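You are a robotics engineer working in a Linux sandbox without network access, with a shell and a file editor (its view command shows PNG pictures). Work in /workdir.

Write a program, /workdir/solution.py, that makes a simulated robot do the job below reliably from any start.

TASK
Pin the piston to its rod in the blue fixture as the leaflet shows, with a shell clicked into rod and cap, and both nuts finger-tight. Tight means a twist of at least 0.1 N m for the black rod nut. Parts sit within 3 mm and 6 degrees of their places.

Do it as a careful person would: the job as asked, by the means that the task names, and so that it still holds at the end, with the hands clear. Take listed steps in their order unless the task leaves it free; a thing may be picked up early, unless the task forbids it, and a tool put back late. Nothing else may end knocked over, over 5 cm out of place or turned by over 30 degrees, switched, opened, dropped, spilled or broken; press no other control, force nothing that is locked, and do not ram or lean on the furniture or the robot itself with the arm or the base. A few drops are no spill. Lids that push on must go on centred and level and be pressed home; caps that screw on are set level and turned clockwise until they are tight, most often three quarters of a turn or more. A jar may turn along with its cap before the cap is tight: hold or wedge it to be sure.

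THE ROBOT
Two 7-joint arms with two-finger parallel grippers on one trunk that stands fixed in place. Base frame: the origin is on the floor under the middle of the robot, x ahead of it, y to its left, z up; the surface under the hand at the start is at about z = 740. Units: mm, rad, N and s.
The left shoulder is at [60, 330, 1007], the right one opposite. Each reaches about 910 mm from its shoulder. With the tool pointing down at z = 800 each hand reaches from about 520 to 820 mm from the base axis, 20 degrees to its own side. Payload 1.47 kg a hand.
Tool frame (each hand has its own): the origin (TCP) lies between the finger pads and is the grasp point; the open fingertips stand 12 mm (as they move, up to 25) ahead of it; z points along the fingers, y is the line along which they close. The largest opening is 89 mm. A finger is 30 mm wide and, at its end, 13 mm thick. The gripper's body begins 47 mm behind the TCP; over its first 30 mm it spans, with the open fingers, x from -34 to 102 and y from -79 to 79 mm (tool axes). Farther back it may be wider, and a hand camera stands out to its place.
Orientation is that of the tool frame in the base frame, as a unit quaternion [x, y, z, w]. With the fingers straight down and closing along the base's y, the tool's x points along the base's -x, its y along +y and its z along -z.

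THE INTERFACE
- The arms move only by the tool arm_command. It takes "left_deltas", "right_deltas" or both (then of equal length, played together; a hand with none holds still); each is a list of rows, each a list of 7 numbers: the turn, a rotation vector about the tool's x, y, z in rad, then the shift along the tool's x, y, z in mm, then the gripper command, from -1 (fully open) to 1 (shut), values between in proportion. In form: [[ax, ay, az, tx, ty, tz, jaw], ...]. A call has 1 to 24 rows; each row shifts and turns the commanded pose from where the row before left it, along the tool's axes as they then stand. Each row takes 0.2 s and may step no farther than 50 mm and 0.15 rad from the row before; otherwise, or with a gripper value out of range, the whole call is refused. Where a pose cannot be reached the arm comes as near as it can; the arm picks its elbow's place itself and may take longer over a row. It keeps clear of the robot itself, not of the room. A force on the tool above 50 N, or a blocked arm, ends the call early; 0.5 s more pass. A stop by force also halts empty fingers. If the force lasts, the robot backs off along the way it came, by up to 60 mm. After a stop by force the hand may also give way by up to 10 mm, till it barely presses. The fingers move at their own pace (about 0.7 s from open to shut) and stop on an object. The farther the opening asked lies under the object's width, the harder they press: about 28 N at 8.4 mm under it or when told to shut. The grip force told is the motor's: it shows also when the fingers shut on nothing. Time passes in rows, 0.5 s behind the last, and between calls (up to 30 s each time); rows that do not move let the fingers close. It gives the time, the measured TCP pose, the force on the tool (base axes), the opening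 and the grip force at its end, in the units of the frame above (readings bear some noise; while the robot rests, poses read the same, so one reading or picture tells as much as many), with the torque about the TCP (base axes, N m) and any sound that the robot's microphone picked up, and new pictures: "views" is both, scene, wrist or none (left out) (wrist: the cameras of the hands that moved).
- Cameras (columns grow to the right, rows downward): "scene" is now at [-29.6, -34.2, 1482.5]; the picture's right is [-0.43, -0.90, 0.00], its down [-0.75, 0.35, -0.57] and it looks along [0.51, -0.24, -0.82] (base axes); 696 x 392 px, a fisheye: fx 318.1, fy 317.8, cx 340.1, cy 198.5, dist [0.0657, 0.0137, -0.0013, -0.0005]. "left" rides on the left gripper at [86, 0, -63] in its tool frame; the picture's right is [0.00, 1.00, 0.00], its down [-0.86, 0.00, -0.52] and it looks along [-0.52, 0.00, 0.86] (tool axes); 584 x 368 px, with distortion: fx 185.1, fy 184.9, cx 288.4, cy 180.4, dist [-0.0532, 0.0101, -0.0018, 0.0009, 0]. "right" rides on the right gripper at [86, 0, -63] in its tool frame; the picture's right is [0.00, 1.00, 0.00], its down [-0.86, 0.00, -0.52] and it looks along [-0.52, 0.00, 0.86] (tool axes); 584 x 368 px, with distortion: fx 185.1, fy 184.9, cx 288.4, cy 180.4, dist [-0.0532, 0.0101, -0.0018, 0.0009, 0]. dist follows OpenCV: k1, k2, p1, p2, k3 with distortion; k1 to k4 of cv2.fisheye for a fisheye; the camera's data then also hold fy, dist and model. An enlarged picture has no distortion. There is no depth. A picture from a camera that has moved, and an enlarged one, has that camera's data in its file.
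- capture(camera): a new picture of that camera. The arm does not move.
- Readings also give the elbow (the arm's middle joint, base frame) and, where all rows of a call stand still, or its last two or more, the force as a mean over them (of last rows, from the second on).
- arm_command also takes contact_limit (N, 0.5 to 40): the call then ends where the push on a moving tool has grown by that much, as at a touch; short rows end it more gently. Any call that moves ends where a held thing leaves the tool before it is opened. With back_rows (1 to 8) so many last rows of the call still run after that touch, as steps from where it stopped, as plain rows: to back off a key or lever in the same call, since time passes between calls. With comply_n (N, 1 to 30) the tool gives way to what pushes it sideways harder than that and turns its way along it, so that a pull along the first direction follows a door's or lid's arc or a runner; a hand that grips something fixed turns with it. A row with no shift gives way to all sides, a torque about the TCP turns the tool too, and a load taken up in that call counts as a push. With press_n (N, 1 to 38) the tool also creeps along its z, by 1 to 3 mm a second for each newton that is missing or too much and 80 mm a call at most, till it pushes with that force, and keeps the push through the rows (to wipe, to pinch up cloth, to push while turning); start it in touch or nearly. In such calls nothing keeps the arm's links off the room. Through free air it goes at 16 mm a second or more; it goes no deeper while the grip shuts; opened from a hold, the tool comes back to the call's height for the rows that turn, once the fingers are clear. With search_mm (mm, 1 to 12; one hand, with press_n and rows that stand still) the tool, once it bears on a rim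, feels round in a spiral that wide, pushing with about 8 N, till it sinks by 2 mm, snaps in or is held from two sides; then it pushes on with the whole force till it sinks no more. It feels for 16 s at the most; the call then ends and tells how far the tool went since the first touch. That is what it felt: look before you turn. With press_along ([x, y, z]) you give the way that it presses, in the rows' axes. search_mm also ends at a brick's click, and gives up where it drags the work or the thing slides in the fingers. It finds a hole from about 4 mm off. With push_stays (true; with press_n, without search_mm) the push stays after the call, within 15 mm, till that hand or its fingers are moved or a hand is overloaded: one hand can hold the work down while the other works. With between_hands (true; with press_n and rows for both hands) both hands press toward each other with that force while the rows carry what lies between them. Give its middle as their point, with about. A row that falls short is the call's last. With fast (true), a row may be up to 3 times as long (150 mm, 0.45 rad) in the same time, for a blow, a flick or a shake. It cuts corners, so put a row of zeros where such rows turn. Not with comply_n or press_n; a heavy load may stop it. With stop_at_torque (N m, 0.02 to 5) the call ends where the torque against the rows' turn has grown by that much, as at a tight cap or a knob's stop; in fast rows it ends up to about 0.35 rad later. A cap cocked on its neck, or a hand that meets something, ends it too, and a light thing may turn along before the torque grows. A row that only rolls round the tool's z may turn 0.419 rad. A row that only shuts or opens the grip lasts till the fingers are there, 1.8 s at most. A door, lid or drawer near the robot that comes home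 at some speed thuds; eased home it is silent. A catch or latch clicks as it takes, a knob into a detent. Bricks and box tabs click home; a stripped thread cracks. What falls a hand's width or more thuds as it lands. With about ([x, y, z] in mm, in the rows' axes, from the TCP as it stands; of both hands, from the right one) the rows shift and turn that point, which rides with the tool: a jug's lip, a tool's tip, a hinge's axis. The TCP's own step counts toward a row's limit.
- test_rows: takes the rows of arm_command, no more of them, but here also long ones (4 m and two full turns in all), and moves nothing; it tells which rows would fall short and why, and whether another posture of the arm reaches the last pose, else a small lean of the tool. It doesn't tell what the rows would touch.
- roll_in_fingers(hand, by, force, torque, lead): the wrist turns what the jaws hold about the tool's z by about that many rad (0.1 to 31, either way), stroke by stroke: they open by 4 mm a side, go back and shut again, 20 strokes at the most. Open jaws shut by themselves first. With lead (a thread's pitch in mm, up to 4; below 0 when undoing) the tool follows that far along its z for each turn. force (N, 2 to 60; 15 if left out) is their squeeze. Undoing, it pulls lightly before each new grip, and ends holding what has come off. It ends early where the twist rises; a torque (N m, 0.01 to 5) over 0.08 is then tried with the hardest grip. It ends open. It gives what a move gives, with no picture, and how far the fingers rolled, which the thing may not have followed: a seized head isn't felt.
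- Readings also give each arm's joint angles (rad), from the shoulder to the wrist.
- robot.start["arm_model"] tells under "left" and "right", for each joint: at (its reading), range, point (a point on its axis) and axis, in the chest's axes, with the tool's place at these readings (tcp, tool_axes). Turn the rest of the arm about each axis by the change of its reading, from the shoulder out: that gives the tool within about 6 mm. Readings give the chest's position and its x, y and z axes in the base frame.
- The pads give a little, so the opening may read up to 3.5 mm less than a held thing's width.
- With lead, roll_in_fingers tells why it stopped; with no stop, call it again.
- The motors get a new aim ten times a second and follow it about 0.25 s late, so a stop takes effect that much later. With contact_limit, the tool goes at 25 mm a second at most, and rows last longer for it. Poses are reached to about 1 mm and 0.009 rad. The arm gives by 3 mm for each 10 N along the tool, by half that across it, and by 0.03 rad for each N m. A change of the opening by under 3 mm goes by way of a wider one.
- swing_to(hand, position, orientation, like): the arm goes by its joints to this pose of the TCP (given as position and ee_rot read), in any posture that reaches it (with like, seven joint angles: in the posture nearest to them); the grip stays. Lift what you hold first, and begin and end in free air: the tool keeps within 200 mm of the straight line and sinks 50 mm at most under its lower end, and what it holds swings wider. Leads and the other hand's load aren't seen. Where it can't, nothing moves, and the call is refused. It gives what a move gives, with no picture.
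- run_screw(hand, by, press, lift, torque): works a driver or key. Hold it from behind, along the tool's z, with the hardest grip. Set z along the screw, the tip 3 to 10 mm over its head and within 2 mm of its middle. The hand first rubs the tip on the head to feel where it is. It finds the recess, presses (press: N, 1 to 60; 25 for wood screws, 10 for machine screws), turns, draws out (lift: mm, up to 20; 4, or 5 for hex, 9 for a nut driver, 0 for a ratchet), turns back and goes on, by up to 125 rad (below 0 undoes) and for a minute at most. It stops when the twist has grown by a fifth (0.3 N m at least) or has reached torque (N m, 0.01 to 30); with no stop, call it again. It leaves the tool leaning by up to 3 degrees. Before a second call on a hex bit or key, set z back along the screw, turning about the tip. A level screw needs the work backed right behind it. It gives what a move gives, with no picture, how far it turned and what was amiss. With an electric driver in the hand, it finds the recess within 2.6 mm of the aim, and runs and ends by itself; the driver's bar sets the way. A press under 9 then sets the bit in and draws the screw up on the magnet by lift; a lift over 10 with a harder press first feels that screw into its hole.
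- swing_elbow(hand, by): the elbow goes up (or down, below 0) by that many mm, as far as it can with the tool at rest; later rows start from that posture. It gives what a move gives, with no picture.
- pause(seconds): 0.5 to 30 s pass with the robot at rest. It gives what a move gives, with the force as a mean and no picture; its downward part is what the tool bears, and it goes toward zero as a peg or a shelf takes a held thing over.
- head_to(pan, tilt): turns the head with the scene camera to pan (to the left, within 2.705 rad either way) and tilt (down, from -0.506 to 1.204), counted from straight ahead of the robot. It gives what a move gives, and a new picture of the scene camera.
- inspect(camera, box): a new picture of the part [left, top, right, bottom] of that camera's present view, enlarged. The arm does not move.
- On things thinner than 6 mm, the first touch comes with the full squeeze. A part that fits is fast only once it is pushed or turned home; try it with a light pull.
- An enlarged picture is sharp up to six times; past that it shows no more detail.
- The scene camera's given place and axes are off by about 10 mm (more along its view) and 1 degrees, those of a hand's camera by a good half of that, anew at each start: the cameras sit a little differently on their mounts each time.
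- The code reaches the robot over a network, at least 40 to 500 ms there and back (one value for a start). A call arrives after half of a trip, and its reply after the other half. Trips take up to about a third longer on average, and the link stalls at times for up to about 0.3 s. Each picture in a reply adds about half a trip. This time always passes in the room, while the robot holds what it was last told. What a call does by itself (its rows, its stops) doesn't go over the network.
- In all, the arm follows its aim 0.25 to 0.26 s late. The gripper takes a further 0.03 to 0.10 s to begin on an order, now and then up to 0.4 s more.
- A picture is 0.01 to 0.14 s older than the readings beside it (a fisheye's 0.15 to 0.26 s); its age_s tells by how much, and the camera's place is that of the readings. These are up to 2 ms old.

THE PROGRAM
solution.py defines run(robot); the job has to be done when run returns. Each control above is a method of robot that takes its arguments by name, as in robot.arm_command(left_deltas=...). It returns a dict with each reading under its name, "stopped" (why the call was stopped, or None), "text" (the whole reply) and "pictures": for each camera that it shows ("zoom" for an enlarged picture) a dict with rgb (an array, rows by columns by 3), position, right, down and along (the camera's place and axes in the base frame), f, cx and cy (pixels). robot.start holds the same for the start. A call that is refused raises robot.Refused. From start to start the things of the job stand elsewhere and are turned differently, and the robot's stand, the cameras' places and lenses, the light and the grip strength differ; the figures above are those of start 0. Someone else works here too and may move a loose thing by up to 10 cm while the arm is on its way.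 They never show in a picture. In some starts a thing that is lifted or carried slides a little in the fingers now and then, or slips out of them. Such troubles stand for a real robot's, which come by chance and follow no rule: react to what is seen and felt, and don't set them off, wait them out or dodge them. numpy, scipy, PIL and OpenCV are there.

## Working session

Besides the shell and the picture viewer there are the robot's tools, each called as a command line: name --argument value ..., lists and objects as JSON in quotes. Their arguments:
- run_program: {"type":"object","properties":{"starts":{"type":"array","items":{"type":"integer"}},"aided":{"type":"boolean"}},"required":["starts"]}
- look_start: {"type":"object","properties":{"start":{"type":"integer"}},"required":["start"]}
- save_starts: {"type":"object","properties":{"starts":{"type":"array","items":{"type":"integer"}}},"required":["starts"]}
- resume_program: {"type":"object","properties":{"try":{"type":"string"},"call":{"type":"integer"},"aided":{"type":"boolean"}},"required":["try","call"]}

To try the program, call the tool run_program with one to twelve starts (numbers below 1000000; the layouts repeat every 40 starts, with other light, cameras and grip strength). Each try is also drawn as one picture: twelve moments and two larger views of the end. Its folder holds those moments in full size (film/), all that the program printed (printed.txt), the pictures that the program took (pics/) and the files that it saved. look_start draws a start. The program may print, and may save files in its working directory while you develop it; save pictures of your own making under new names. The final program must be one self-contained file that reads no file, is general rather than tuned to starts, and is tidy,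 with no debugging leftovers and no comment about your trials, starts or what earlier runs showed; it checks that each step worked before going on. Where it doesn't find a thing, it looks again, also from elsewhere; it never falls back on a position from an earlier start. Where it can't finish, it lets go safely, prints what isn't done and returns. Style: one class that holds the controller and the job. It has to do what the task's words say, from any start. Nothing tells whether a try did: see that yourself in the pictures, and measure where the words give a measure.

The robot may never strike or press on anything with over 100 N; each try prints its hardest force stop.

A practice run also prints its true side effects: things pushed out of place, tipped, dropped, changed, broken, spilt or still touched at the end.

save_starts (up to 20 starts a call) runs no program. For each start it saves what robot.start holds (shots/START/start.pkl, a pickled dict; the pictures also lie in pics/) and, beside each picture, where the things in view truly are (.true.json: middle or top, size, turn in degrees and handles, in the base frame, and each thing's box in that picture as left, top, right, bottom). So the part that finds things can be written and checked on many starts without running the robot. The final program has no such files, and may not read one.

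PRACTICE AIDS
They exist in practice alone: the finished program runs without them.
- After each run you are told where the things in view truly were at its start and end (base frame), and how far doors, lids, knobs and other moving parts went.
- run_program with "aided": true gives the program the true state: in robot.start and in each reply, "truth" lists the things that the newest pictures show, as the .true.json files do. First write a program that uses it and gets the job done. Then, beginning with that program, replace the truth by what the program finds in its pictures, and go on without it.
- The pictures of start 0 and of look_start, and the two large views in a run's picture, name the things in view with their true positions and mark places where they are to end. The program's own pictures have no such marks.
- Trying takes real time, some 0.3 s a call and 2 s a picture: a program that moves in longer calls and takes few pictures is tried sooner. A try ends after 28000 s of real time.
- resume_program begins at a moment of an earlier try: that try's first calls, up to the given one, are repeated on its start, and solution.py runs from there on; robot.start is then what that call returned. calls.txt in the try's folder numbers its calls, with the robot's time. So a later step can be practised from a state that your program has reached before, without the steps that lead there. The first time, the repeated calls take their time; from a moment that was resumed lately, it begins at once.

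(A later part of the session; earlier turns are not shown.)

```bash
cd /workdir && cat src/c_vision.py
```

```text
# ---------------------------------------------------------------- pictures

def colour_channels(rgb):
    """Brightness, redness and yellowness, on scales that make differences independent of the exposure."""
    light = np.log(cv2.GaussianBlur(rgb.astype(np.float32), (0, 0), 0.8) + 20)
    return np.dstack([light.mean(2), 2 * (light[..., 0] - light[..., 1]), 2 * (light[..., 1] - light[..., 2])])


def make_view(picture, correction, gap):
    """A picture of the hand's camera, with the corrected camera pose."""
    given = squared(picture['position'], [picture[axis] for axis in ('right', 'down', 'along')])
    return Record(rgb=picture['rgb'], channels=colour_channels(picture['rgb']), f=picture['f'],
                  centre=(picture['cx'], picture['cy']), bend=picture.get('dist'), given=given,
                  camera=given @ correction, tool=given @ inv(CAMERA), gap=round(gap, 1), ridges={})


def project(view, points):
    local = apply(inv(view.camera), points)
    flat = local[..., :2] / np.maximum(local[..., 2:], 1e-3)
    if view.bend is not None:
        square = np.minimum((flat ** 2).sum(-1, keepdims=True), 9)
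        flat = flat * (1 + view.bend[0] * square + view.bend[1] * square ** 2)
    return flat * view.f + view.centre


def inside(view, pixels, border=4):
    return ((pixels > border) & (pixels < np.array(view.rgb.shape[1::-1]) - 1 - border)).all(-1)


def sample(image, pixels, how=cv2.INTER_LINEAR):
    pixels = pixels.astype(np.float32)
    return cv2.remap(image, pixels[..., 0], pixels[..., 1], how, borderMode=cv2.BORDER_REPLICATE)


def magnification(view, point):
    """Pixels for each mm at that point."""
    return view.f / max(apply(inv(view.camera), point)[Z], 20)


def expected_edges(view, shape, pose, step, screens):
    """Where the shape's edges should show: their points, pixels and normals in the picture."""
    points, directions = outline(shape, pose, view.camera[:3, 3], step, screens)
    pixels = project(view, points)
    along = project(view, points + 0.1 * directions) - pixels
    normals = along[:, ::-1] * (-1, 1) / np.maximum(norm(along, axis=1), 1e-9)[:, None]
    keep = inside(view, pixels)
    return points[keep], pixels[keep], normals[keep]


def nearest_edges(view, pixels, normals, reach):
    """For each expected edge: how far along its normal the likeliest real one lies, and how strong that is."""
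    steps = np.arange(-int(reach) - 3, int(reach) + 4)
    across = pixels[:, None] + steps[:, None] * normals[:, None]
    along = normals[:, None, ::-1] * (1.5, -1.5)
    profile = sum(sample(view.channels, across + side * along, cv2.INTER_CUBIC) for side in (-1, 0, 1)) / 3
    slope = norm(profile[:, 2:] - profile[:, :-2], axis=2) / 2
    before, here, after = slope[:, :-2], slope[:, 1:-1], slope[:, 2:]
    peak = (here >= before) & (here > after) & (here > 0.012)
    place = np.where(peak, steps[2:-2] + 0.5 * (before - after) / np.minimum(before - 2 * here + after, -1e-9), 0)
    merit = peak * np.minimum(here, 0.1) ** 0.7 * np.exp(-2 * (place / reach) ** 2)
    best = np.arange(len(pixels)), merit.argmax(1)
    return place[best], here[best] * peak[best]


def ridge_maps(view, shrink):
    """Edge strength in twelve directions, in a picture shrunk by that factor."""
    if shrink not in view.ridges:
        small = cv2.GaussianBlur(view.channels, (0, 0), 0.5 * shrink)[::shrink, ::shrink]
        down, right = np.gradient(small, axis=(0, 1))
        slopes = np.array([norm(np.cos(a) * right + np.sin(a) * down, axis=2) for a in np.arange(12) * np.pi / 12])
        ridges = np.maximum(slopes - 1.5 * np.roll(slopes, 6, axis=0) - 0.01, 0)
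        view.ridges[shrink] = (ridges / (ridges + 0.06)).astype(np.float32)
    return view.ridges[shrink]


def slide(view, shape, pose, reach, screens=(), plane=None):
    """Slides the shape (within the plane that has this normal) to where its edges fit best. Gives pose and merit."""
    middle = apply(pose, shape.points.mean(0))
    scale = magnification(view, middle)
    shrink = max(2, int(round(0.8 * scale)))
    size = norm(np.ptp(shape.points, axis=0))
    _, pixels, normals = expected_edges(view, shape, pose, max(1.5, size / 30), screens)
    if len(pixels) < 12:
        return pose, 0.0
    ridges, span = ridge_maps(view, shrink), int(reach * scale / shrink) + 1
    columns, rows = np.round(pixels / shrink).astype(int).T
    directions = np.round(np.arctan2(normals[:, 1], normals[:, 0]) * 12 / np.pi).astype(int) % 12
    total = np.zeros((2 * span + 1, 2 * span + 1), np.float32)
    for direction, row, column in zip(directions, rows, columns):
        top, left = max(0, span - row), max(0, span - column)
        window = ridges[direction, row - span + top:row + span + 1, column - span + left:column + span + 1]
        total[top:top + window.shape[0], left:left + window.shape[1]] += window
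    row, column = np.unravel_index(total.argmax(), total.shape)
    pixel = project(view, middle) + shrink * np.array([column - span, row - span])
    eye, ray = view.camera[:3, 3], view.camera[:3, :3] @ np.r_[(pixel - view.centre) / view.f, 1]
    plane = ray if plane is None else plane
    return frame(eye + ray * ((middle - eye) @ plane) / (ray @ plane) - middle) @ pose, total.max() / len(pixels)


def fit(views, shape, pose, spread, screens=(), basis=None, reaches=(1.6, 0.9, 0.5, 0.4)):
    """Refines a pose on the edges in the views.

    spread tells how far (mm, degrees) the pose may be off along and about the axes of basis. The result holds the
    pose, the share of the expected edges that were found, how many there were, and the weight of the measurement.
    """
    middle = apply(pose, shape.points.mean(0))
    basis = frame(middle) if basis is None else basis
    prior = np.diag(1 / np.r_[spread[:3], np.radians(spread[3:])] ** 2)
    size = norm(np.ptp(shape.points, axis=0))
    step, credit = np.clip(size / 70, 0.5, 2), min(12 * size, 1500)
    total, result = np.zeros(6), Record(pose=pose, share=0.0, count=0, weight=np.zeros((6, 6)))
    for reach in reaches:
        slopes, misses, strengths, limits = [], [], [], []
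        for view in views:
            points, pixels, normals = expected_edges(view, shape, result.pose, step, screens(view))
            if len(points) < 12:
                continue
            scale = magnification(view, middle)
            miss, strength = nearest_edges(view, pixels, normals, max(reach * scale, 2))
            local = apply(inv(view.camera), points)
            push = np.c_[normals, -(normals * local[:, :2]).sum(1) / local[:, 2]] * view.f / local[:, 2:] / scale
            push = push @ view.camera[:3, :3].T @ basis[:3, :3]
            slopes.append(np.c_[push, np.cross(apply(inv(basis), points), push)])
            misses.append(miss / scale)
            strengths.append(strength)
            limits.append(np.full(len(miss), max(0.45, 1.3 / scale)))
        if not slopes:
            return result
        slopes, misses, strengths, limits = map(np.concatenate, (slopes, misses, strengths, limits))
        change = np.zeros(6)
        for _ in range(5):
            trust = np.minimum(strengths / 0.06, 1) / (1 + ((misses - slopes @ change) / (reach / 2.5)) ** 2)
            weighted = slopes.T * trust * credit / max(len(trust), 100)
            change = np.linalg.solve(weighted @ slopes + prior, weighted @ misses - prior @ total)
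        total += change
        found = (strengths > 0.02) & (abs(misses - slopes @ change) < limits)
        result = Record(pose=basis @ twist(total) @ inv(basis) @ pose, share=found.mean(), count=len(found),
                        weight=weighted @ slopes)
    return result


def find_mat(view):
    """Where the fixture stands, judged by the red mat; None if no mat shows."""
    cell, rim = 4, 8
    xs, ys = np.arange(100, 1000, cell), np.arange(-900, 300, cell)
    points = np.stack(np.broadcast_arrays(xs[:, None], ys, TABLE), -1)
    pixels = project(view, points)
    light, red, _ = np.moveaxis(sample(view.channels, pixels), -1, 0)
    votes = np.where(red > 0.4, 1, -1) * (inside(view, pixels) & (light > np.log(55)))
    mat = np.ones(((MAT[1] - MAT[0]) // cell, (MAT[3] - MAT[2]) // cell))
    pattern = np.pad(mat, rim, constant_values=-1).astype(np.float32)
    merit = cv2.matchTemplate(votes.astype(np.float32), pattern, cv2.TM_CCORR)
    i, j = np.unravel_index(merit.argmax(), merit.shape)
    return shift(xs[i + rim] - MAT[0], ys[j + rim] - MAT[2], TABLE) if merit.max() > 0.35 * mat.size else None


def solve_camera(sightings, fingers, bench):
    """The camera's true place on the hand and the fixture's pose, from fits of the fixture and the fingers.

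    Each fit is a (view, result) pair whose weight refers to the axes of the thing that was fitted.
    """
    def whitener(result, noise):
        scatter = inv(result.weight + 1e-3 * np.eye(6)) + np.diag(np.repeat(noise, 3) ** 2)
        return inv(np.linalg.cholesky(scatter))

    def errors(values):
        correction, fixture = twist(values[:6]), bench @ twist(values[6:])
        rows = [values / np.array([8, 8, 8, 0.015, 0.015, 0.015, 50, 50, 0.3, 1e-4, 1e-4, 0.05])]
        for pairs, noise in ((sightings, (0.3, 0.0007)), (fingers, (0.1, 0.002))):
            for view, result in pairs:
                seen = view.given @ correction @ inv(view.camera) @ result.pose
                rows.append(whitener(result, noise) @ untwist(inv(view.tool if pairs is fingers else fixture) @ seen))
        return np.concatenate(rows)

    bench = frame((*bench[:2, 3], TABLE)) @ turn(Z, np.degrees(untwist(bench)[5]))
    values = np.zeros(12)
    for _ in range(4):
        now = errors(values)
        slopes = np.array([errors(values + 1e-5 * unit) - now for unit in np.eye(12)]).T / 1e-5
        values -= np.linalg.lstsq(slopes, now, rcond=None)[0]
    return twist(values[:6]), bench @ twist(values[6:]), np.sqrt(np.mean(errors(values) ** 2))


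def join_views(views):
    """One picture made of enlarged ones that were taken from the same place."""
    f = max(view.f for view in views)
    corners = np.concatenate([(np.array([(0, 0), view.rgb.shape[1::-1]]) - view.centre) * f / view.f for view in views])
    centre, size = -corners.min(0), tuple(np.ptp(corners, axis=0).astype(int).tolist())
    total = 0
    for view in views:
        scale = f / view.f
        rows, columns = (np.minimum(np.arange(n), np.arange(n)[::-1]) + 1e-3 for n in view.rgb.shape[:2])
        weighted = np.dstack([view.rgb, np.ones(view.rgb.shape[:2])]) * np.minimum(rows[:, None], columns)[..., None]
        total = total + cv2.warpAffine(weighted, np.c_[scale * np.eye(2), centre - scale * np.array(view.centre)], size)
    rgb = (total[..., :3] / np.maximum(total[..., 3:], 1e-6)).astype(np.uint8)
    return Record(**{**vars(views[0]), 'rgb': rgb, 'channels': colour_channels(rgb), 'f': f, 'centre': centre,
                     'ridges': {}})


def silhouette(view, shape, pose, grow):
    """A window of the picture, the pixels in it that the shape covers, and these grown by so many pixels."""
    pixels = np.round(project(view, apply(pose, shape.points))).astype(np.int32)
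    low = np.clip(pixels.min(0) - grow, 0, np.array(view.rgb.shape[1::-1]) - 1)
    high = np.clip(pixels.max(0) + grow + 1, low + 1, view.rgb.shape[1::-1])
    mask = np.zeros((high - low)[::-1], np.uint8)
    for corners in (pixels - low).astype(np.int32)[shape.faces]:
        cv2.fillConvexPoly(mask, corners, 1)
    return np.s_[low[1]:high[1], low[0]:high[0]], mask > 0, cv2.dilate(mask, np.ones((2 * grow + 1,) * 2)) > 0


def blank_out(maps, view, shape, pose):
    window, _, grown = silhouette(view, shape, pose, 3)
    for marks in maps.values():
        marks[window] &= ~grown


def on_plane(view, pixels, level):
    """Where the rays through the pixels meet a level plane."""
    rays = np.insert((pixels - view.centre) / view.f, 2, 1, axis=-1) @ view.camera[:3, :3].T
    return view.camera[:3, 3] + rays * (level - view.camera[Z, 3]) / np.minimum(rays[..., 2:], -1e-3)


def colour_maps(view, bench):
    """Where steel and copper stand out against the table, and where they could."""
    pixels = np.dstack(np.indices(view.rgb.shape[:2])[::-1])
    x, y, _ = np.moveaxis(apply(inv(bench), on_plane(view, pixels, bench[Z, 3])), -1, 0)
    free = (view.rgb.any(-1) & (x > MAT[0] + 2) & (x < MAT[1] - 2) & (y > MAT[2] + 2)
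            & (y < np.where(abs(x) < 43, 316, 276)))
    on_mat, beside = free & (y < MAT[3] - 2), free & (y > MAT[3] + 18)
    mat = np.median(view.channels[on_mat & (view.channels[..., 1] > 0.4)], 0)
    light, red, yellow = np.moveaxis(view.channels - mat, -1, 0)
    dark = light < (np.median(light[beside]) if beside.any() else 0.4) - 0.25
    copper = free & (red > -0.4) & (yellow > 0.27)
    shown = on_mat | (free & dark) | copper
    steel = shown & (red < -0.35)
    return dict(steel=steel, copper=copper, both=steel | copper, shown=shown)


def judge(view, kind, pose, maps, screens):
    """Fits a part that stands on something level, and rates how well its edges and its colour are borne out."""
    result = fit([view], kind.shape, pose, (3, 3, 0.2, 0.2, 0.2, 6), lambda _: screens,
                 reaches=(*np.geomspace(max(3, kind.size / 30), 2, 3), 1.3, 1))
    window, body, grown = silhouette(view, kind.shape, result.pose, 6)
    colour, shown, rim = maps[kind.colour][window], maps['shown'][window], grown & ~body
    cover = (colour & body).sum() / max((shown & body).sum(), 0.5 * body.sum(), 1)
    result.merit = result.share * cover * (1 - (colour & rim).sum() / max(rim.sum(), 1))
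    return result


def candidates(view, kind, maps, screens, level):
    """Likely poses of a part on the table, in any of the ways that it can rest."""
    size = kind.size * view.f / (view.camera[Z, 3] - level)
    near, around = (cv2.blur(maps[kind.colour].astype(np.float32), (int(share * size),) * 2) for share in (0.6, 1.4))
    density = near - around
    for _ in range(kind.spots):
        row, column = np.unravel_index(density.argmax(), density.shape)
        if density[row, column] < 0.04:
            return
        cv2.circle(density, (int(column), int(row)), int(0.6 * size), 0, -1)
        for rank, rest in enumerate(kind.rests + kind.falls):
            middle = apply(rest, kind.middle)
            spot = on_plane(view, np.array([column, row]), level + middle[Z]) - (0, 0, middle[Z])
            tries = [slide(view, kind.shape, frame(spot) @ turn(Z, yaw) @ shift(*-middle[:2]) @ rest, 0.3 * kind.size,
                           screens, plane=np.eye(3)[Z]) for yaw in headings(kind, rest, min(15, 900 / kind.size))]
            for pose, _ in sorted(tries, key=lambda found: -found[1])[:2]:
                yield pose, rank
```

```bash
cd /workdir && cat src/d_arm.py && sed -n 1,250p src/e_job.py
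```

```text
# ---------------------------------------------------------------- the arm

def make_arm(start):
    model, chest = start['arm_model']['right'], squared(start['chest position'], start['chest axes'])
    axes = np.array(model['axis']) @ chest[:3, :3].T
    axes /= norm(axes, axis=1)[:, None]
    tool = squared(model['tcp'], model['tool_axes'])
    return Record(at=np.array(model['at']), limits=np.array(model['range']), points=apply(chest, model['point']),
                  axes=axes, cross=np.cross(np.eye(3), axes[:, None]), tool=chest @ tool)


def forward(arm, joints):
    """Tool pose, joint points, joint axes and Jacobian (lengths in units of 300 mm) for each set of joint angles."""
    rotation, origin = np.tile(np.eye(3), (len(joints), 1, 1)), np.zeros((len(joints), 3))
    points, axes = np.empty((2, len(joints), 7, 3))
    for i, (angle, cross) in enumerate(zip((joints - arm.at).T[..., None, None], arm.cross)):
        points[:, i], axes[:, i] = rotation @ arm.points[i] + origin, rotation @ arm.axes[i]
        rotation = rotation @ (np.eye(3) + np.sin(angle) * cross + (1 - np.cos(angle)) * (cross @ cross))
        origin = points[:, i] - rotation @ arm.points[i]
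    tool = np.tile(np.eye(4), (len(joints), 1, 1))
    tool[:, :3, :3], tool[:, :3, 3] = rotation, origin
    tool = tool @ arm.tool
    jacobian = np.concatenate([np.cross(axes, tool[:, None, :3, 3] - points) / 300, axes], 2).swapaxes(1, 2)
    return tool, points, axes, jacobian


def pursue(arm, joints, targets, rounds):
    """Moves the joints toward the targets by the least change, as the robot does. Gives joints and the miss in mm."""
    for _ in range(rounds):
        tool, _, _, jacobian = forward(arm, joints)
        spin = Rotation.from_matrix(targets[:, :3, :3] @ tool[:, :3, :3].swapaxes(1, 2)).as_rotvec()
        error = np.c_[(targets[:, :3, 3] - tool[:, :3, 3]) / 300, spin]
        back = jacobian.swapaxes(1, 2)
        change = (back @ np.linalg.solve(jacobian @ back + 2e-4 * np.eye(6), error[..., None]))[..., 0]
        joints = joints + change * np.minimum(1, 0.5 / (abs(change).max(1, keepdims=True) + 1e-9))
    return joints, 300 * norm(error, axis=1)


def follow(arm, joints, ways):
    """The joint angles along each of the dense ways, and where the arm keeps to it."""
    track, kept = [], []
    for targets in ways.swapaxes(0, 1):
        joints, miss = pursue(arm, joints, targets, 2)
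        track.append(joints)
        kept.append(miss < 8)
    return np.stack(track, 1), np.stack(kept, 1)


def postures(arm, targets):
    """Several sets of joint angles for each target (elbow in five places, wrist both ways), and which reach it."""
    wrist = targets[:, :3, 3] - 250 * targets[:, :3, Z] - arm.points[0]
    seeds = np.array([(*shoulder, 1.6, *hand) for hand in ((0, 1.2, 0), (2.2, -0.6, 0), (-2.2, -0.6, 0))
                      for shoulder in ((0, 0.2, 0), (1, 0.6, -0.9), (-1, 0.6, 0.9), (-1, -0.6, 0.9), (1, -0.5, -0.9))])
    joints = (seeds + np.arctan2(wrist[:, Y], wrist[:, X])[:, None, None] * np.eye(7)[0]).reshape(-1, 7)
    targets = np.repeat(targets, len(seeds), axis=0)
    rest = forward(arm, joints)[0][:, :3, :3].swapaxes(1, 2) @ targets[:, :3, :3]
    joints[:, 6] = np.arctan2(rest[:, 1, 0] - rest[:, 0, 1], rest[:, 0, 0] + rest[:, 1, 1])
    joints, miss = pursue(arm, joints, targets, 14)
    joints[:, ::2] = (joints[:, ::2] + np.pi) % (2 * np.pi) - np.pi
    return joints.reshape(-1, len(seeds), 7), (miss < 1).reshape(-1, len(seeds))


def ease(arm, joints, obstacles):
    """Room for the links, travel in the joints and agility: 0 where they run out, 1 where they are ample."""
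    flat = joints.reshape(-1, 7)
    tool, points, axes, jacobian = forward(arm, flat)
    elbow, wrist, flange = points[:, 3], points[:, 4], points[:, 6]
    forearm, aside = [wrist - back * axes[:, 4] for back in (80, 160, 240)], -70 * axes[:, 3]
    links = np.stack([elbow, elbow + aside, (elbow + forearm[2]) / 2 + aside, forearm[2] + aside, *forearm,
                      wrist - 40 * axes[:, 5], wrist + 25 * axes[:, 5], flange - 95 * axes[:, 6],
                      flange - 30 * axes[:, 6]], 1)
    room = (point_distance(links, obstacles).min(2) - (70, 72, 72, 72, 72, 62, 62, 57, 62, 57, 45)).min(1)
    hand = (tool[:, None] @ np.array([[0, 0, -10, 1], [95, 0, -80, 1], [0, 55, -65, 1], [0, -55, -65, 1],
                                      [0, 0, -130, 1]])[..., None])[..., :3, 0]
    upper = np.stack([arm.points[0] + share * (points[:, 2] - arm.points[0]) for share in (0, 0.35, 0.7)], 1)
    column = np.broadcast_to(arm.points[0] - np.outer((80, 170, 260), (0, 0, 1)), upper.shape)
    for outer, inner, apart in ((hand, np.concatenate([upper, column, links[:, 3:7]], 1), 85),
                                (links[:, 7:], np.concatenate([upper, column], 1), 115),
                                (links[:, 4:9], arm.points[0] + 70 * axes[:, 1:2], 143)):
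        room = np.minimum(room, norm(outer[:, :, None] - inner[:, None], axis=3).min((1, 2)) - apart)
    travel = np.minimum(flat - arm.limits[:, 0], arm.limits[:, 1] - flat).min(1)
    agility = np.sqrt(np.maximum(np.linalg.eigvalsh(jacobian @ jacobian.swapaxes(1, 2))[:, 0], 0))
    margins = (room - 5) / 50, (travel - 0.12) / 0.45, (agility - 0.08) / 0.15
    return np.array(margins).reshape(3, *joints.shape[:-1])


def strain(arm, joints, obstacles, least):
    """How awkward each posture is; infinite where it leaves less than the least margin."""
    margins = ease(arm, joints, obstacles)
    return np.where(margins.min(0) < least, np.inf, 3 * (np.maximum(1 - margins, 0) ** 2).sum(0))


def best_postures(arm, ways, obstacles, near, least=0.05):
    """For each way, the cost of the easiest posture in which the arm can follow it, and its first joint angles.

    The ways lie close together, so those that end turned alike are rated once.
    """
    _, distinct, alike = np.unique(np.round(ways[:, -1, :3, :3].reshape(-1, 9) + 1e-4, 1), True, True, axis=0)
    joints, reached = postures(arm, ways[distinct, -1])
    cost = np.where(reached, strain(arm, joints, obstacles, least), np.inf)
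    extra = 0.35 * norm(joints - np.broadcast_to(near, (len(ways), 7))[distinct, None], axis=2) + 0.25 * abs(joints[..., 4])
    cost[np.argsort(np.argsort(cost + extra)) >= 4] = np.inf
    way, seed = np.nonzero(np.isfinite(cost))
    if len(way):
        track, kept = follow(arm, joints[way, seed], densify(ways[distinct, ::-1], 35)[way])
        joints[way, seed] = track[:, -1]
        cost[way, seed] = np.where(kept, strain(arm, track, obstacles, least), np.inf).max(1)
    best = alike, (cost + extra).argmin(1)[alike]
    return (cost + extra)[best], pursue(arm, joints[best], ways[:, 0], 3)[0]


# ---------------------------------------------------------------- the job

PARKED = shift(380, 380, 1100)
ROBOT_ITSELF = blocks([block(-90, 40, -50, 50, 700, 1600), block(-100, 500, 250, 480, 1050, 1450),
                       block(-50, 150, 240, 420, 700, 1300), block(-100, 160, -500, 500, 600, 740)])
LITTER = blocks([block(-290, 125, -227, 320, 0, 40)])
LANE = blocks([block(-200, 0, -45, 45, 0, 40)])
STANDOFF, LIFT, TRIES = 65, 40, 10
TIGHT = 0.2     # N m
LOOKOUTS = (-190, 30), (-150, -110), (-150, 150), (-250, 0)
ON_TABLE, IN_HAND, SLID = (4, 4, 0.3, 0.2, 0.2, 5), (0.4, 0.3, 0.4, 0.4, 0.6, 0.4), (2, 0.4, 2, 2, 4, 2)
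HUNG = (0.8, 1, 0.15, 0.1, 0.3, 0.6)
SEATS = dict(   # where a part comes from, its play on the way, and how far off it may sit; in mm and degrees
    piston=((-56, 0, 0), (2, 2, 0.2, 0.2, 0.2, 3), (2, 2.5, 2, 2, 2, 4)),
    rod=((0, 0, 20), (1, 1.5, 0.5, 0.5, 0.7, 1), (3, 3, 2, 2, 2, 4)),
    pin=((-20, 0, 0), (3, 1, 1, 0.1, 1, 1), (9, 3, 3, 9, 5, 5)),
    cap=((0, 0, -35), (1, 1, 1, 1, 1, 1), (2.5, 2.5, 2, 2.5, 4, 4)))
WAYS_UP = [(turn(Z, azimuth) @ turn(Y, tilt))[:3, Z] for azimuth, tilt in
           ((0, 0), (180, 37), (90, 37), (-90, 37), (-45, 45), (135, 20), (-135, 20), (90, 9), (180, 90))]


def rows_along(corners, step, jaw):
    poses = densify(np.array([corners]), step, 0.13)[0]
    return [[*np.roll(untwist(inv(a) @ b), 3).tolist(), jaw] for a, b in zip(poses, poses[1:])]


def lowering(poses):
    """Paths that lower a part to these poses."""
    return np.stack([shift(z=LIFT) @ poses, poses], 1)


class PistonJob:
    """Drives the right arm through the leaflet's steps. Whatever goes wrong in a step raises RuntimeError."""

    def __init__(self, robot):
        self.robot, self.reply = robot, robot.start
        self.arm = make_arm(robot.start)
        self.lens = robot.start['pictures']['right']
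        self.correction = np.eye(4)     # from the camera's given pose to its true one
        self.biases = []                # from the tool's reading to its pose in each picture
        self.aimed = self.tool()        # where the tool comes to rest under the present command
        self.jaw = -1.0
        self.way_out = []               # poses by which the hand leaves the work that it is at
        self.bench = None               # pose of the fixture
        self.surveyed = False           # whether all that lies on the table is known
        self.held = self.grip = None
        self.snapped = False
        self.random = np.random.default_rng(0)
        kinds = dict(piston=piston_kind(), rod=rod_kind(), pin=pin_kind(), cap=cap_kind(), shell=shell_kind(),
                     nut=nut_kind())
        self.parts = [Record(number=number, name=name, kind=kinds[name], pose=None, in_hand=None, place=None)
                      for number, name in enumerate(('piston', 'rod', 'cap', 'pin', 'shell', 'shell', 'nut', 'nut'))]
        self.piston, self.rod, self.cap, self.pin = self.parts[:4]

    # ------------------------------------------------------------ controller

    def call(self, control, **arguments):
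        reply = getattr(self.robot, control)(**arguments)
        self.reply = {**self.reply, **reply}
        self.snapped |= 'snap' in reply['text']
        return reply

    def act(self, control, **arguments):
        """Moves the robot and watches the load; tells why the move was stopped, if it was."""
        reply = self.call(control, **arguments)
        self.aimed = self.tool()
        if self.held and (self.gap() < self.grip.width - 5 or 'left the tool' in reply['text']
                          or 'thud' in reply['text']):
            raise RuntimeError(f'the {self.held.name} has slipped')
        return reply['stopped']

    def reading(self, hand='right'):
        return frame(self.reply[f'{hand}_position'], Rotation.from_quat(self.reply[f'{hand}_ee_rot']).as_matrix())

    def bias(self):
        return np.median(self.biases or [np.zeros(6)], 0)

    def tool(self):
        return compound(self.bias(), self.reading())

    def joints(self):
        return np.array(self.reply['right_joint angles'])

    def gap(self):
        return float(np.clip(self.reply['right_finger_gap'], 0, WIDEST))

    def send(self, rows, hand='right', **options):
        for first in range(0, len(rows), 24):
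            stopped = self.act('arm_command', **{f'{hand}_deltas': rows[first:first + 24]}, **options)
            if stopped:
                return stopped
        return None

    def go(self, corners, step, **options):
        """Goes straight from corner to corner. After slow moves the reading's scatter is averaged out."""
        stopped = self.send(rows_along([self.aimed, *corners], step, self.jaw), **options)
        error = untwist(inv(corners[-1]) @ self.tool())
        if not stopped and step < 6 and norm(error[:3]) < 1.6:
            self.aimed = corners[-1] @ twist(0.4 * error)
        return stopped

    def move(self, *corners, step=40):
        """Goes through the corners and makes sure of arriving."""
        for _ in range(2):
            stopped = self.go(corners, step)
            distance, angle = offset(self.tool(), corners[-1])
            if stopped or distance > 25:
                raise RuntimeError(f'a move ended {distance:.0f} mm short ({stopped})')
            if distance < 5 and angle < 2:
                return
            corners = corners[-1:]
        raise RuntimeError('the arm does not reach its aim')

    def glide(self, target):
        """Goes straight to a target, the last bit in short legs that take out the arm's lag."""
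        way = densify(np.array([[self.aimed, target]]), 1)[0]
        for short, step in ((7, 12), (3.5, 4), (0, 4)):
            if short == 0 or len(way) > short + 2:
                self.move(way[-1 - int(short)], step=step)

    def feel(self, target, limit, step=1.5):
        """Goes gently toward the target; tells whether a touch ended the move."""
        return bool(self.go([target], step, contact_limit=limit))

    def press(self, direction, force, seconds, **options):
        along = (np.array(direction, float) @ self.tool()[:3, :3]).tolist()
        self.send([[0, 0, 0, 0, 0, 0, self.jaw]] * round(5 * seconds), press_n=force, press_along=along, **options)

    def set_gap(self, gap):
        self.jaw, aimed = float(np.clip(1 - 2 * gap / WIDEST, -1, 1)), self.aimed
        self.send([[0, 0, 0, 0, 0, 0, self.jaw]])
        if offset(aimed, self.aimed)[0] < 1.6:
            self.aimed = aimed

    def swing(self, *postures):
        """Goes by the joints through the postures, in pieces so short that the robot cannot choose another way."""
        for start, end in zip([self.joints(), *postures], postures):
            change = abs((end - start) * (1, 1, 1, 1, 1, 1, 0.6)).max()
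            for joints in np.linspace(start, end, int(change / 0.3 + 0.75) + 1)[1:]:
                pose = forward(self.arm, joints[None])[0][0]
                try:
                    stopped = self.act('swing_to', hand='right', position=pose[:3, 3].tolist(), like=joints.tolist(),
                                       orientation=Rotation.from_matrix(pose[:3, :3]).as_quat().tolist())
                except self.robot.Refused:
                    stopped = self.go([pose], 20)
                if stopped or abs(self.joints() - joints).max() > 1.2:
                    raise RuntimeError(f'a swing went astray ({stopped})')

    # ------------------------------------------------------------ finding a way

    def furniture(self):
        return [(SURROUNDINGS, self.bench), (FIXTURE.boxes, self.bench), (PIN_HOLDER.boxes, self.bench @ HOLDER),
                (ROBOT_ITSELF, np.eye(4))]

    def obstacles(self, without=(), aloft=False):
        """All that the hand must keep clear of; aloft, or before a survey, that is all low on the table."""
        parts = [(part.kind.boxes, part.pose) for part in self.parts
                 if part.pose is not None and part is not self.held and part not in without]
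        return gather(self.furniture() + parts + [(LITTER, self.bench)] * (aloft or not self.surveyed))

    def hand_and_load(self):
        load = [(self.held.kind.boxes, self.held.in_hand)] if self.held else []
        return gather([(hand_boxes(round(self.gap())), np.eye(4)), *load])

    def in_free_air(self, poses, margin):
        """Whether the hand and its load are clear of everything, and the load is over the table's free part."""
        free = clearance(poses, self.hand_and_load(), self.obstacles(aloft=True), far=margin + 1) > margin
        x, y, _ = np.moveaxis(apply(inv(self.bench), poses[..., :3, 3]), -1, 0)
        return free & (x > MAT[0] + 15) & (y < MAT[3] + 15) if self.held else free

    def gateways(self, pose, joints, margin):
        """Places in free air to which straight ways lead from a pose, with their joint angles and distances."""
        lengths, fixed = np.arange(0, 241, 10), self.obstacles()
        righting = np.cross(pose[:3, Z], (0, 0, -1)) / 150
        steps = [np.r_[direction, 0, 0, 0] for direction in (-pose[:3, Z], *WAYS_UP)]
        steps += [np.r_[direction, righting] for direction in WAYS_UP[:3]]
        ways = np.array([[compound(length * step, pose) for length in lengths] for step in steps])
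        track, kept = follow(self.arm, np.tile(joints, (len(ways), 1)), ways)
        margins, room = ease(self.arm, track, fixed), clearance(ways, self.hand_and_load(), fixed, far=6)
        kept &= (margins > np.minimum(margins[..., :1], 0) - 0.1).all(0) & (room > room[:, :1] - 2)
        free = np.logical_and.accumulate(kept, 1) & (margins.min(0) > 0) & self.in_free_air(ways, margin + 4)
        free &= np.cumsum(free, 1) % 5 == 1
        free[1:, 0] = False
        return ways[free], track[free], lengths[free.nonzero()[1]]

    def passable(self, tracks, margin, by_rows=False):
        """Which of these dense tracks of joint angles the arm can run through with its load."""
        good = ease(self.arm, tracks, self.obstacles())[:3 if by_rows else 2].min((0, 2)) > 0
        for some in (np.s_[3::6], np.s_[:]):
            if good.any():
                tools = forward(self.arm, tracks[good, some].reshape(-1, 7))[0]
                good[good] = self.in_free_air(tools, margin).reshape(good.sum(), -1).all(1)
        return good

    def swingable(self, starts, ends, margin):
        return self.passable(np.linspace(starts, ends, 36, axis=1), margin)

    def detour(self, start, end, margin):
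        """Postures, one or two, by way of which the arm can swing from start to end; None if none are found."""
        first, last = forward(self.arm, np.array([start, end]))[0][:, :3, 3]
        for spread in (0.15, 0.4, 0.8):
            shares = self.random.uniform(0.2, 0.8, (120, 1))
            vias = start + shares * (end - start) + self.random.normal(0, spread, (120, 7))
            aims = forward(self.arm, vias)[0]
            aims[:, :3, 3] = first + shares * (last - first) + self.random.normal((0, 0, 40), 70, (120, 3))
            vias = pursue(self.arm, vias, aims, 4)[0]
            vias = vias[ease(self.arm, vias, self.obstacles()).min(0) > 0.3]
            if not len(vias):
                continue
            near, far = (vias[self.swingable(joints + 0 * vias, vias, margin)] for joints in (start, end))
            if len(near) and len(far):
                between = norm(near[:, None] - far, axis=2)
                length = norm(near - start, axis=1)[:, None] + between + 0.5 * (between > 0) + norm(far - end, axis=1)
                i, j = np.unravel_index(np.argsort(length, axis=None)[:60], length.shape)
                for k in np.flatnonzero(self.swingable(near[i], far[j], margin)):
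                    return [near[i[k]], far[j[k]]] if between[i[k], j[k]] else [near[i[k]]]
        return None

    def route(self, target, joints, margin):
        """A way to the target: the gateways out and in, and the postures between them unless rows lead across."""
        outs, starts, away = self.gateways(self.tool(), self.joints(), margin)
        ins, ends, back = self.gateways(target, joints, margin)
        length = away[:, None] + 0.5 * norm(outs[:, None, :3, 3] - ins[:, :3, 3], axis=2) + back
        pairs = np.array(np.unravel_index(np.argsort(length, axis=None), length.shape))
        for first in range(0, min(length.size, 160), 20):
            i, j = pairs[:, first:first + 20]
            tracks, kept = follow(self.arm, starts[i], densify(np.stack([outs[i], ins[j]], 1), 15, 0.08))
            straight = kept.all(1) & (abs(tracks[:, -1] - ends[j]).max(1) < 0.2)
            if straight.any():
                for k in np.flatnonzero(straight)[self.passable(tracks[straight], margin, by_rows=True)]:
                    return outs[i[k]], ins[j[k]], []
            for k in np.flatnonzero(self.swingable(starts[i], ends[j], margin)):
                return outs[i[k]], ins[j[k]], [starts[i[k]], ends[j[k]]]
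        for i, j in pairs.T[:length.size // 2 + 1:length.size // 10 + 1]:
            vias = self.detour(starts[i], ends[j], margin)
            if vias:
                return outs[i], ins[j], [starts[i], *vias, ends[j]]
        return None

    def travel(self, target, joints):
        """Brings the hand through free air to the target, arriving in the given posture."""
        step = 25 if self.held else 40
        for margin in (14, 14, 10, 10, 6):
            found = self.route(target, joints, margin)
            if not found:
                continue
            out, gateway, postures = found
            if not postures:
```

```bash
cd /workdir && sed -n 251,440p src/e_job.py
```

```text
                self.move(out, gateway, target, step=step)
                return
            if offset(self.tool(), out)[0] > 4:
                self.move(out, step=step)
            self.swing(*postures)
            if max(offset(self.tool(), target)) > 4:
                self.move(target, step=step)
            return
        raise RuntimeError('no clear way leads there')

    # ------------------------------------------------------------ looking

    def take(self, reply, camera):
        view = make_view(reply['pictures'][camera], self.correction, self.gap())
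        reading, before = self.reading(), self.bias()
        self.biases.append(untwist(frame(view.tool[:3, 3] - reading[:3, 3], view.tool[:3, :3] @ reading[:3, :3].T)))
        self.aimed = compound(self.bias() - before, self.aimed)
        return view

    def look(self, points, margin=8):
        """An enlarged picture that holds the points, with so many mm around them."""
        lens = self.lens
        wide = Record(camera=self.tool() @ CAMERA @ self.correction, f=lens['f'], centre=(lens['cx'], lens['cy']),
                      bend=lens['dist'])
        pixels, size = project(wide, points), np.array(lens['rgb'].shape[1::-1])
        half = np.maximum(np.ptp(pixels, axis=0) / 2 + margin * magnification(wide, np.mean(points, 0)), size / 14)
        half = np.minimum(half, size / 2 - 1)
        middle = np.clip((pixels.min(0) + pixels.max(0)) / 2, half, size - 1 - half)
        box = np.r_[middle - half, middle + half].round().astype(int).tolist()
        return self.take(self.call('inspect', camera='right', box=box), 'zoom')

    def face(self, point, stances):
        """Points the camera at a place from the first easy one of the (azimuth, tilt, distance) stances."""
        poses = np.array([frame(point, (hand_axes(azimuth, tilt) @ CAMERA)[:3, :3]) @ shift(z=-distance) @ inv(CAMERA)
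                          for azimuth, tilt, distance in stances])
        fixed = self.obstacles()
        cost, joints = best_postures(self.arm, poses[:, None], fixed, self.joints())
        cost += 0.3 * np.arange(len(poses))
        cost[clearance(poses, self.hand_and_load(), fixed) < 19] = np.inf
        if np.isfinite(cost.min()):
            self.travel(poses[cost.argmin()], joints[cost.argmin()])
        return np.isfinite(cost.min())

    def screens(self, view, without=()):
        """What may hide a part in this view."""
        things = [(finger_shapes(view.gap).whole, view.tool), (FIXTURE.shape, self.bench),
                  (PIN_HOLDER.shape, self.bench @ HOLDER)]
        for part in self.parts:
            pose = view.tool @ part.in_hand if part is self.held else part.pose
            if pose is not None and part not in without:
                things.append((part.kind.shape, pose))
        return things

    # ------------------------------------------------------------ getting ready

    def park_left_arm(self):
        start = self.reading('left')
        for _ in range(2):
            self.send(rows_along([self.reading('left'), frame(PARKED[:3, 3], start[:3, :3])], 45, -1.0), hand='left')
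            if self.reading('left')[Y, 3] > PARKED[Y, 3] - 30:
                return
        raise RuntimeError('the left arm does not get out of the way')

    def find_bench(self):
        view = make_view(self.lens, self.correction, WIDEST)
        for x, y in ((0, 0), (60, 60), (-60, 60), (0, 60)):
            if x or y:
                self.move(shift(x, y) @ self.tool())
                view = self.take(self.call('capture', camera='right'), 'right')
            self.bench = find_mat(view)
            if self.bench is not None:
                return
        raise RuntimeError('the mat with the fixture is not to be seen')

    def sight_fixture(self):
        """Fits the fixture, wherever the camera's error puts it in the picture."""
        view = self.look(apply(self.bench, FIXTURE.shape.points), margin=22)
        screens = [(finger_shapes(view.gap).whole, view.tool)]
        pose, _ = slide(view, FIXTURE.shape, self.bench, 35, screens)
        result = fit([view], FIXTURE.shape, pose, (15, 15, 15, 2, 2, 2), lambda _: screens, basis=pose,
                     reaches=(5, 3.5, 2.5, 1.6, 1, 0.7))
        return view, result

    def sight_fingers(self):
        shapes = finger_shapes(round(self.gap(), 1))
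        view = self.look(apply(self.tool(), shapes.plates.points), margin=4)
        pose = view.camera @ inv(CAMERA @ self.correction)
        pose, _ = slide(view, shapes.plates, pose, 4, [(shapes.links, pose)])
        return view, fit([view], shapes.plates, pose, (3, 3, 3, 0.3, 0.3, 0.3), lambda _: [(shapes.links, pose)],
                         basis=pose, reaches=(1.2, 0.8, 0.5, 0.4))

    def calibrate(self):
        """Finds the fixture and the camera's true place on the hand."""
        sightings, fingers, misfit = [], [], np.inf
        for azimuth, tilt in ((0, 45), (-60, 45), (-90, 15), (60, 15), (0, 5), (-30, 25), (30, 35), (-60, 0)):
            stances = [(azimuth * share, tilt + more, distance) for share in (1, 0.7) for more in (0, -10, 10)
                       for distance in (260, 310)]
            if not self.face(apply(self.bench, (0, 0, 70)), stances):
                continue
            view, result = self.sight_fixture()
            if result.share > 0.5:
                sightings = [(view, result), *(seen for seen in sightings if seen[1].share > 0.8 * result.share)]
                self.correction, self.bench, misfit = solve_camera(sightings, fingers, self.bench)
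            if len(sightings) >= 5 and misfit < 2:
                break
        else:
            raise RuntimeError('the fixture cannot be measured')
        for y in (40, 110, -30):
            self.face(apply(self.bench, (-110, y, 0)), [(0, 25, 230), (0, 10, 230), (-40, 20, 230)])
            for gap in (WIDEST, 30):
                self.set_gap(gap)
                view, result = self.sight_fingers()
                if result.share > 0.5:
                    fingers.append((view, result))
            self.set_gap(WIDEST)
            if fingers:
                break
        self.correction, self.bench, _ = solve_camera(sightings, fingers, self.bench)

    # ------------------------------------------------------------ finding the parts

    def find_parts(self, view, wanted):
        """Checks that the wanted parts lie where they were, and searches the view for those that do not."""
        maps, screens = colour_maps(view, self.bench), self.screens(view, without=wanted)
        holder = screens.pop(2)
        for shape, pose in screens:
            blank_out(maps, view, shape, pose)
        fixed, level = gather(self.furniture()), self.bench[Z, 3]

        def accept(part, results):
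            best = max(results, key=lambda result: result.merit, default=None)
            part.pose = settled(part.kind, best.pose, level) if best and best.merit > 0.35 and best.share > 0.6 else None
            if part.pose is not None:
                screens.append((part.kind.shape, part.pose))
                blank_out(maps, view, *screens[-1])

        screens.append(holder)
        for part in wanted:
            last = self.bench @ HOLDER @ shift(z=27.5) if part.pose is None and part.name == 'pin' else part.pose
            accept(part, [] if last is None else [judge(view, part.kind, last, maps, screens)])
        blank_out(maps, view, *holder)
        for part in wanted:
            if part.pose is None:
                results = []
                for pose, unusual in candidates(view, part.kind, maps, screens, level):
                    if clearance(shift(z=4) @ pose, part.kind.boxes, fixed) > -5:
                        results.append(judge(view, part.kind, pose, maps, screens))
                        results[-1].merit *= 0.75 if unusual else 1
                accept(part, results)

    def overlook(self, x, y):
        stances = [(0, tilt, distance) for distance in (450, 410, 370) for tilt in (15, 5)]
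        return self.face(apply(self.bench, (x, y, 0)), stances)

    def survey(self):
        """Brings the places of the loose parts up to date, looking from elsewhere while one is missing."""
        wanted = self.loose(seen=False)
        for lookout in LOOKOUTS:
            if wanted and self.overlook(*lookout):
                self.set_gap(WIDEST)
                views = [self.look(apply(self.bench, [(a, b, 0) for a in xs for b in ys]), margin=0)
                         for xs in ((-290, -60), (-110, 125)) for ys in ((-215, 80), (20, 320))]
                self.find_parts(join_views(views), wanted)
                wanted = [part for part in wanted if part.pose is None]
        self.surveyed = True

    def loose(self, seen=True):
        return [part for part in self.parts if not part.place and (part.pose is not None or not seen)]

    def measure(self, part, spread, moves=(np.eye(4),), reach=6):
        """Fits a part from close by; spread tells how far it may be from where it is thought to be.

        Failing that it is sought within reach of where the moves take it, a held part's in the tool's axes.
        """
        held, shape = part is self.held, part.kind.shape
        extent = [self.load()] if held else [part.pose, *(part.pose @ move for move in moves)]
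        view = self.look(np.concatenate([apply(pose, shape.points) for pose in extent]), margin=reach + 2)
        screens, plane = self.screens(view, without=[part]), None if held else np.eye(3)[Z]
        poses = [view.tool @ move @ part.in_hand if held else part.pose @ move for move in moves]
        slid = sorted((slide(view, shape, pose, reach, screens, plane) for pose in poses), key=lambda found: -found[1])
        starts = [(view.tool @ part.in_hand if held else part.pose, spread)]
        starts += [(pose, SLID if held else spread) for pose, _ in slid[:6]]
        results = [fit([view], shape, *start, lambda _: screens, view.tool if held else None,
                       reaches=(2.5, 1.6, 1, 0.6, 0.4)) for start in starts]
        for result in results:
            result.share *= min(1, result.count / (0.4 * results[0].count + 1))
            result.in_hand = inv(view.tool) @ result.pose
        return max(results, key=lambda result: result.share + 0.06 * (result is results[0]))
```

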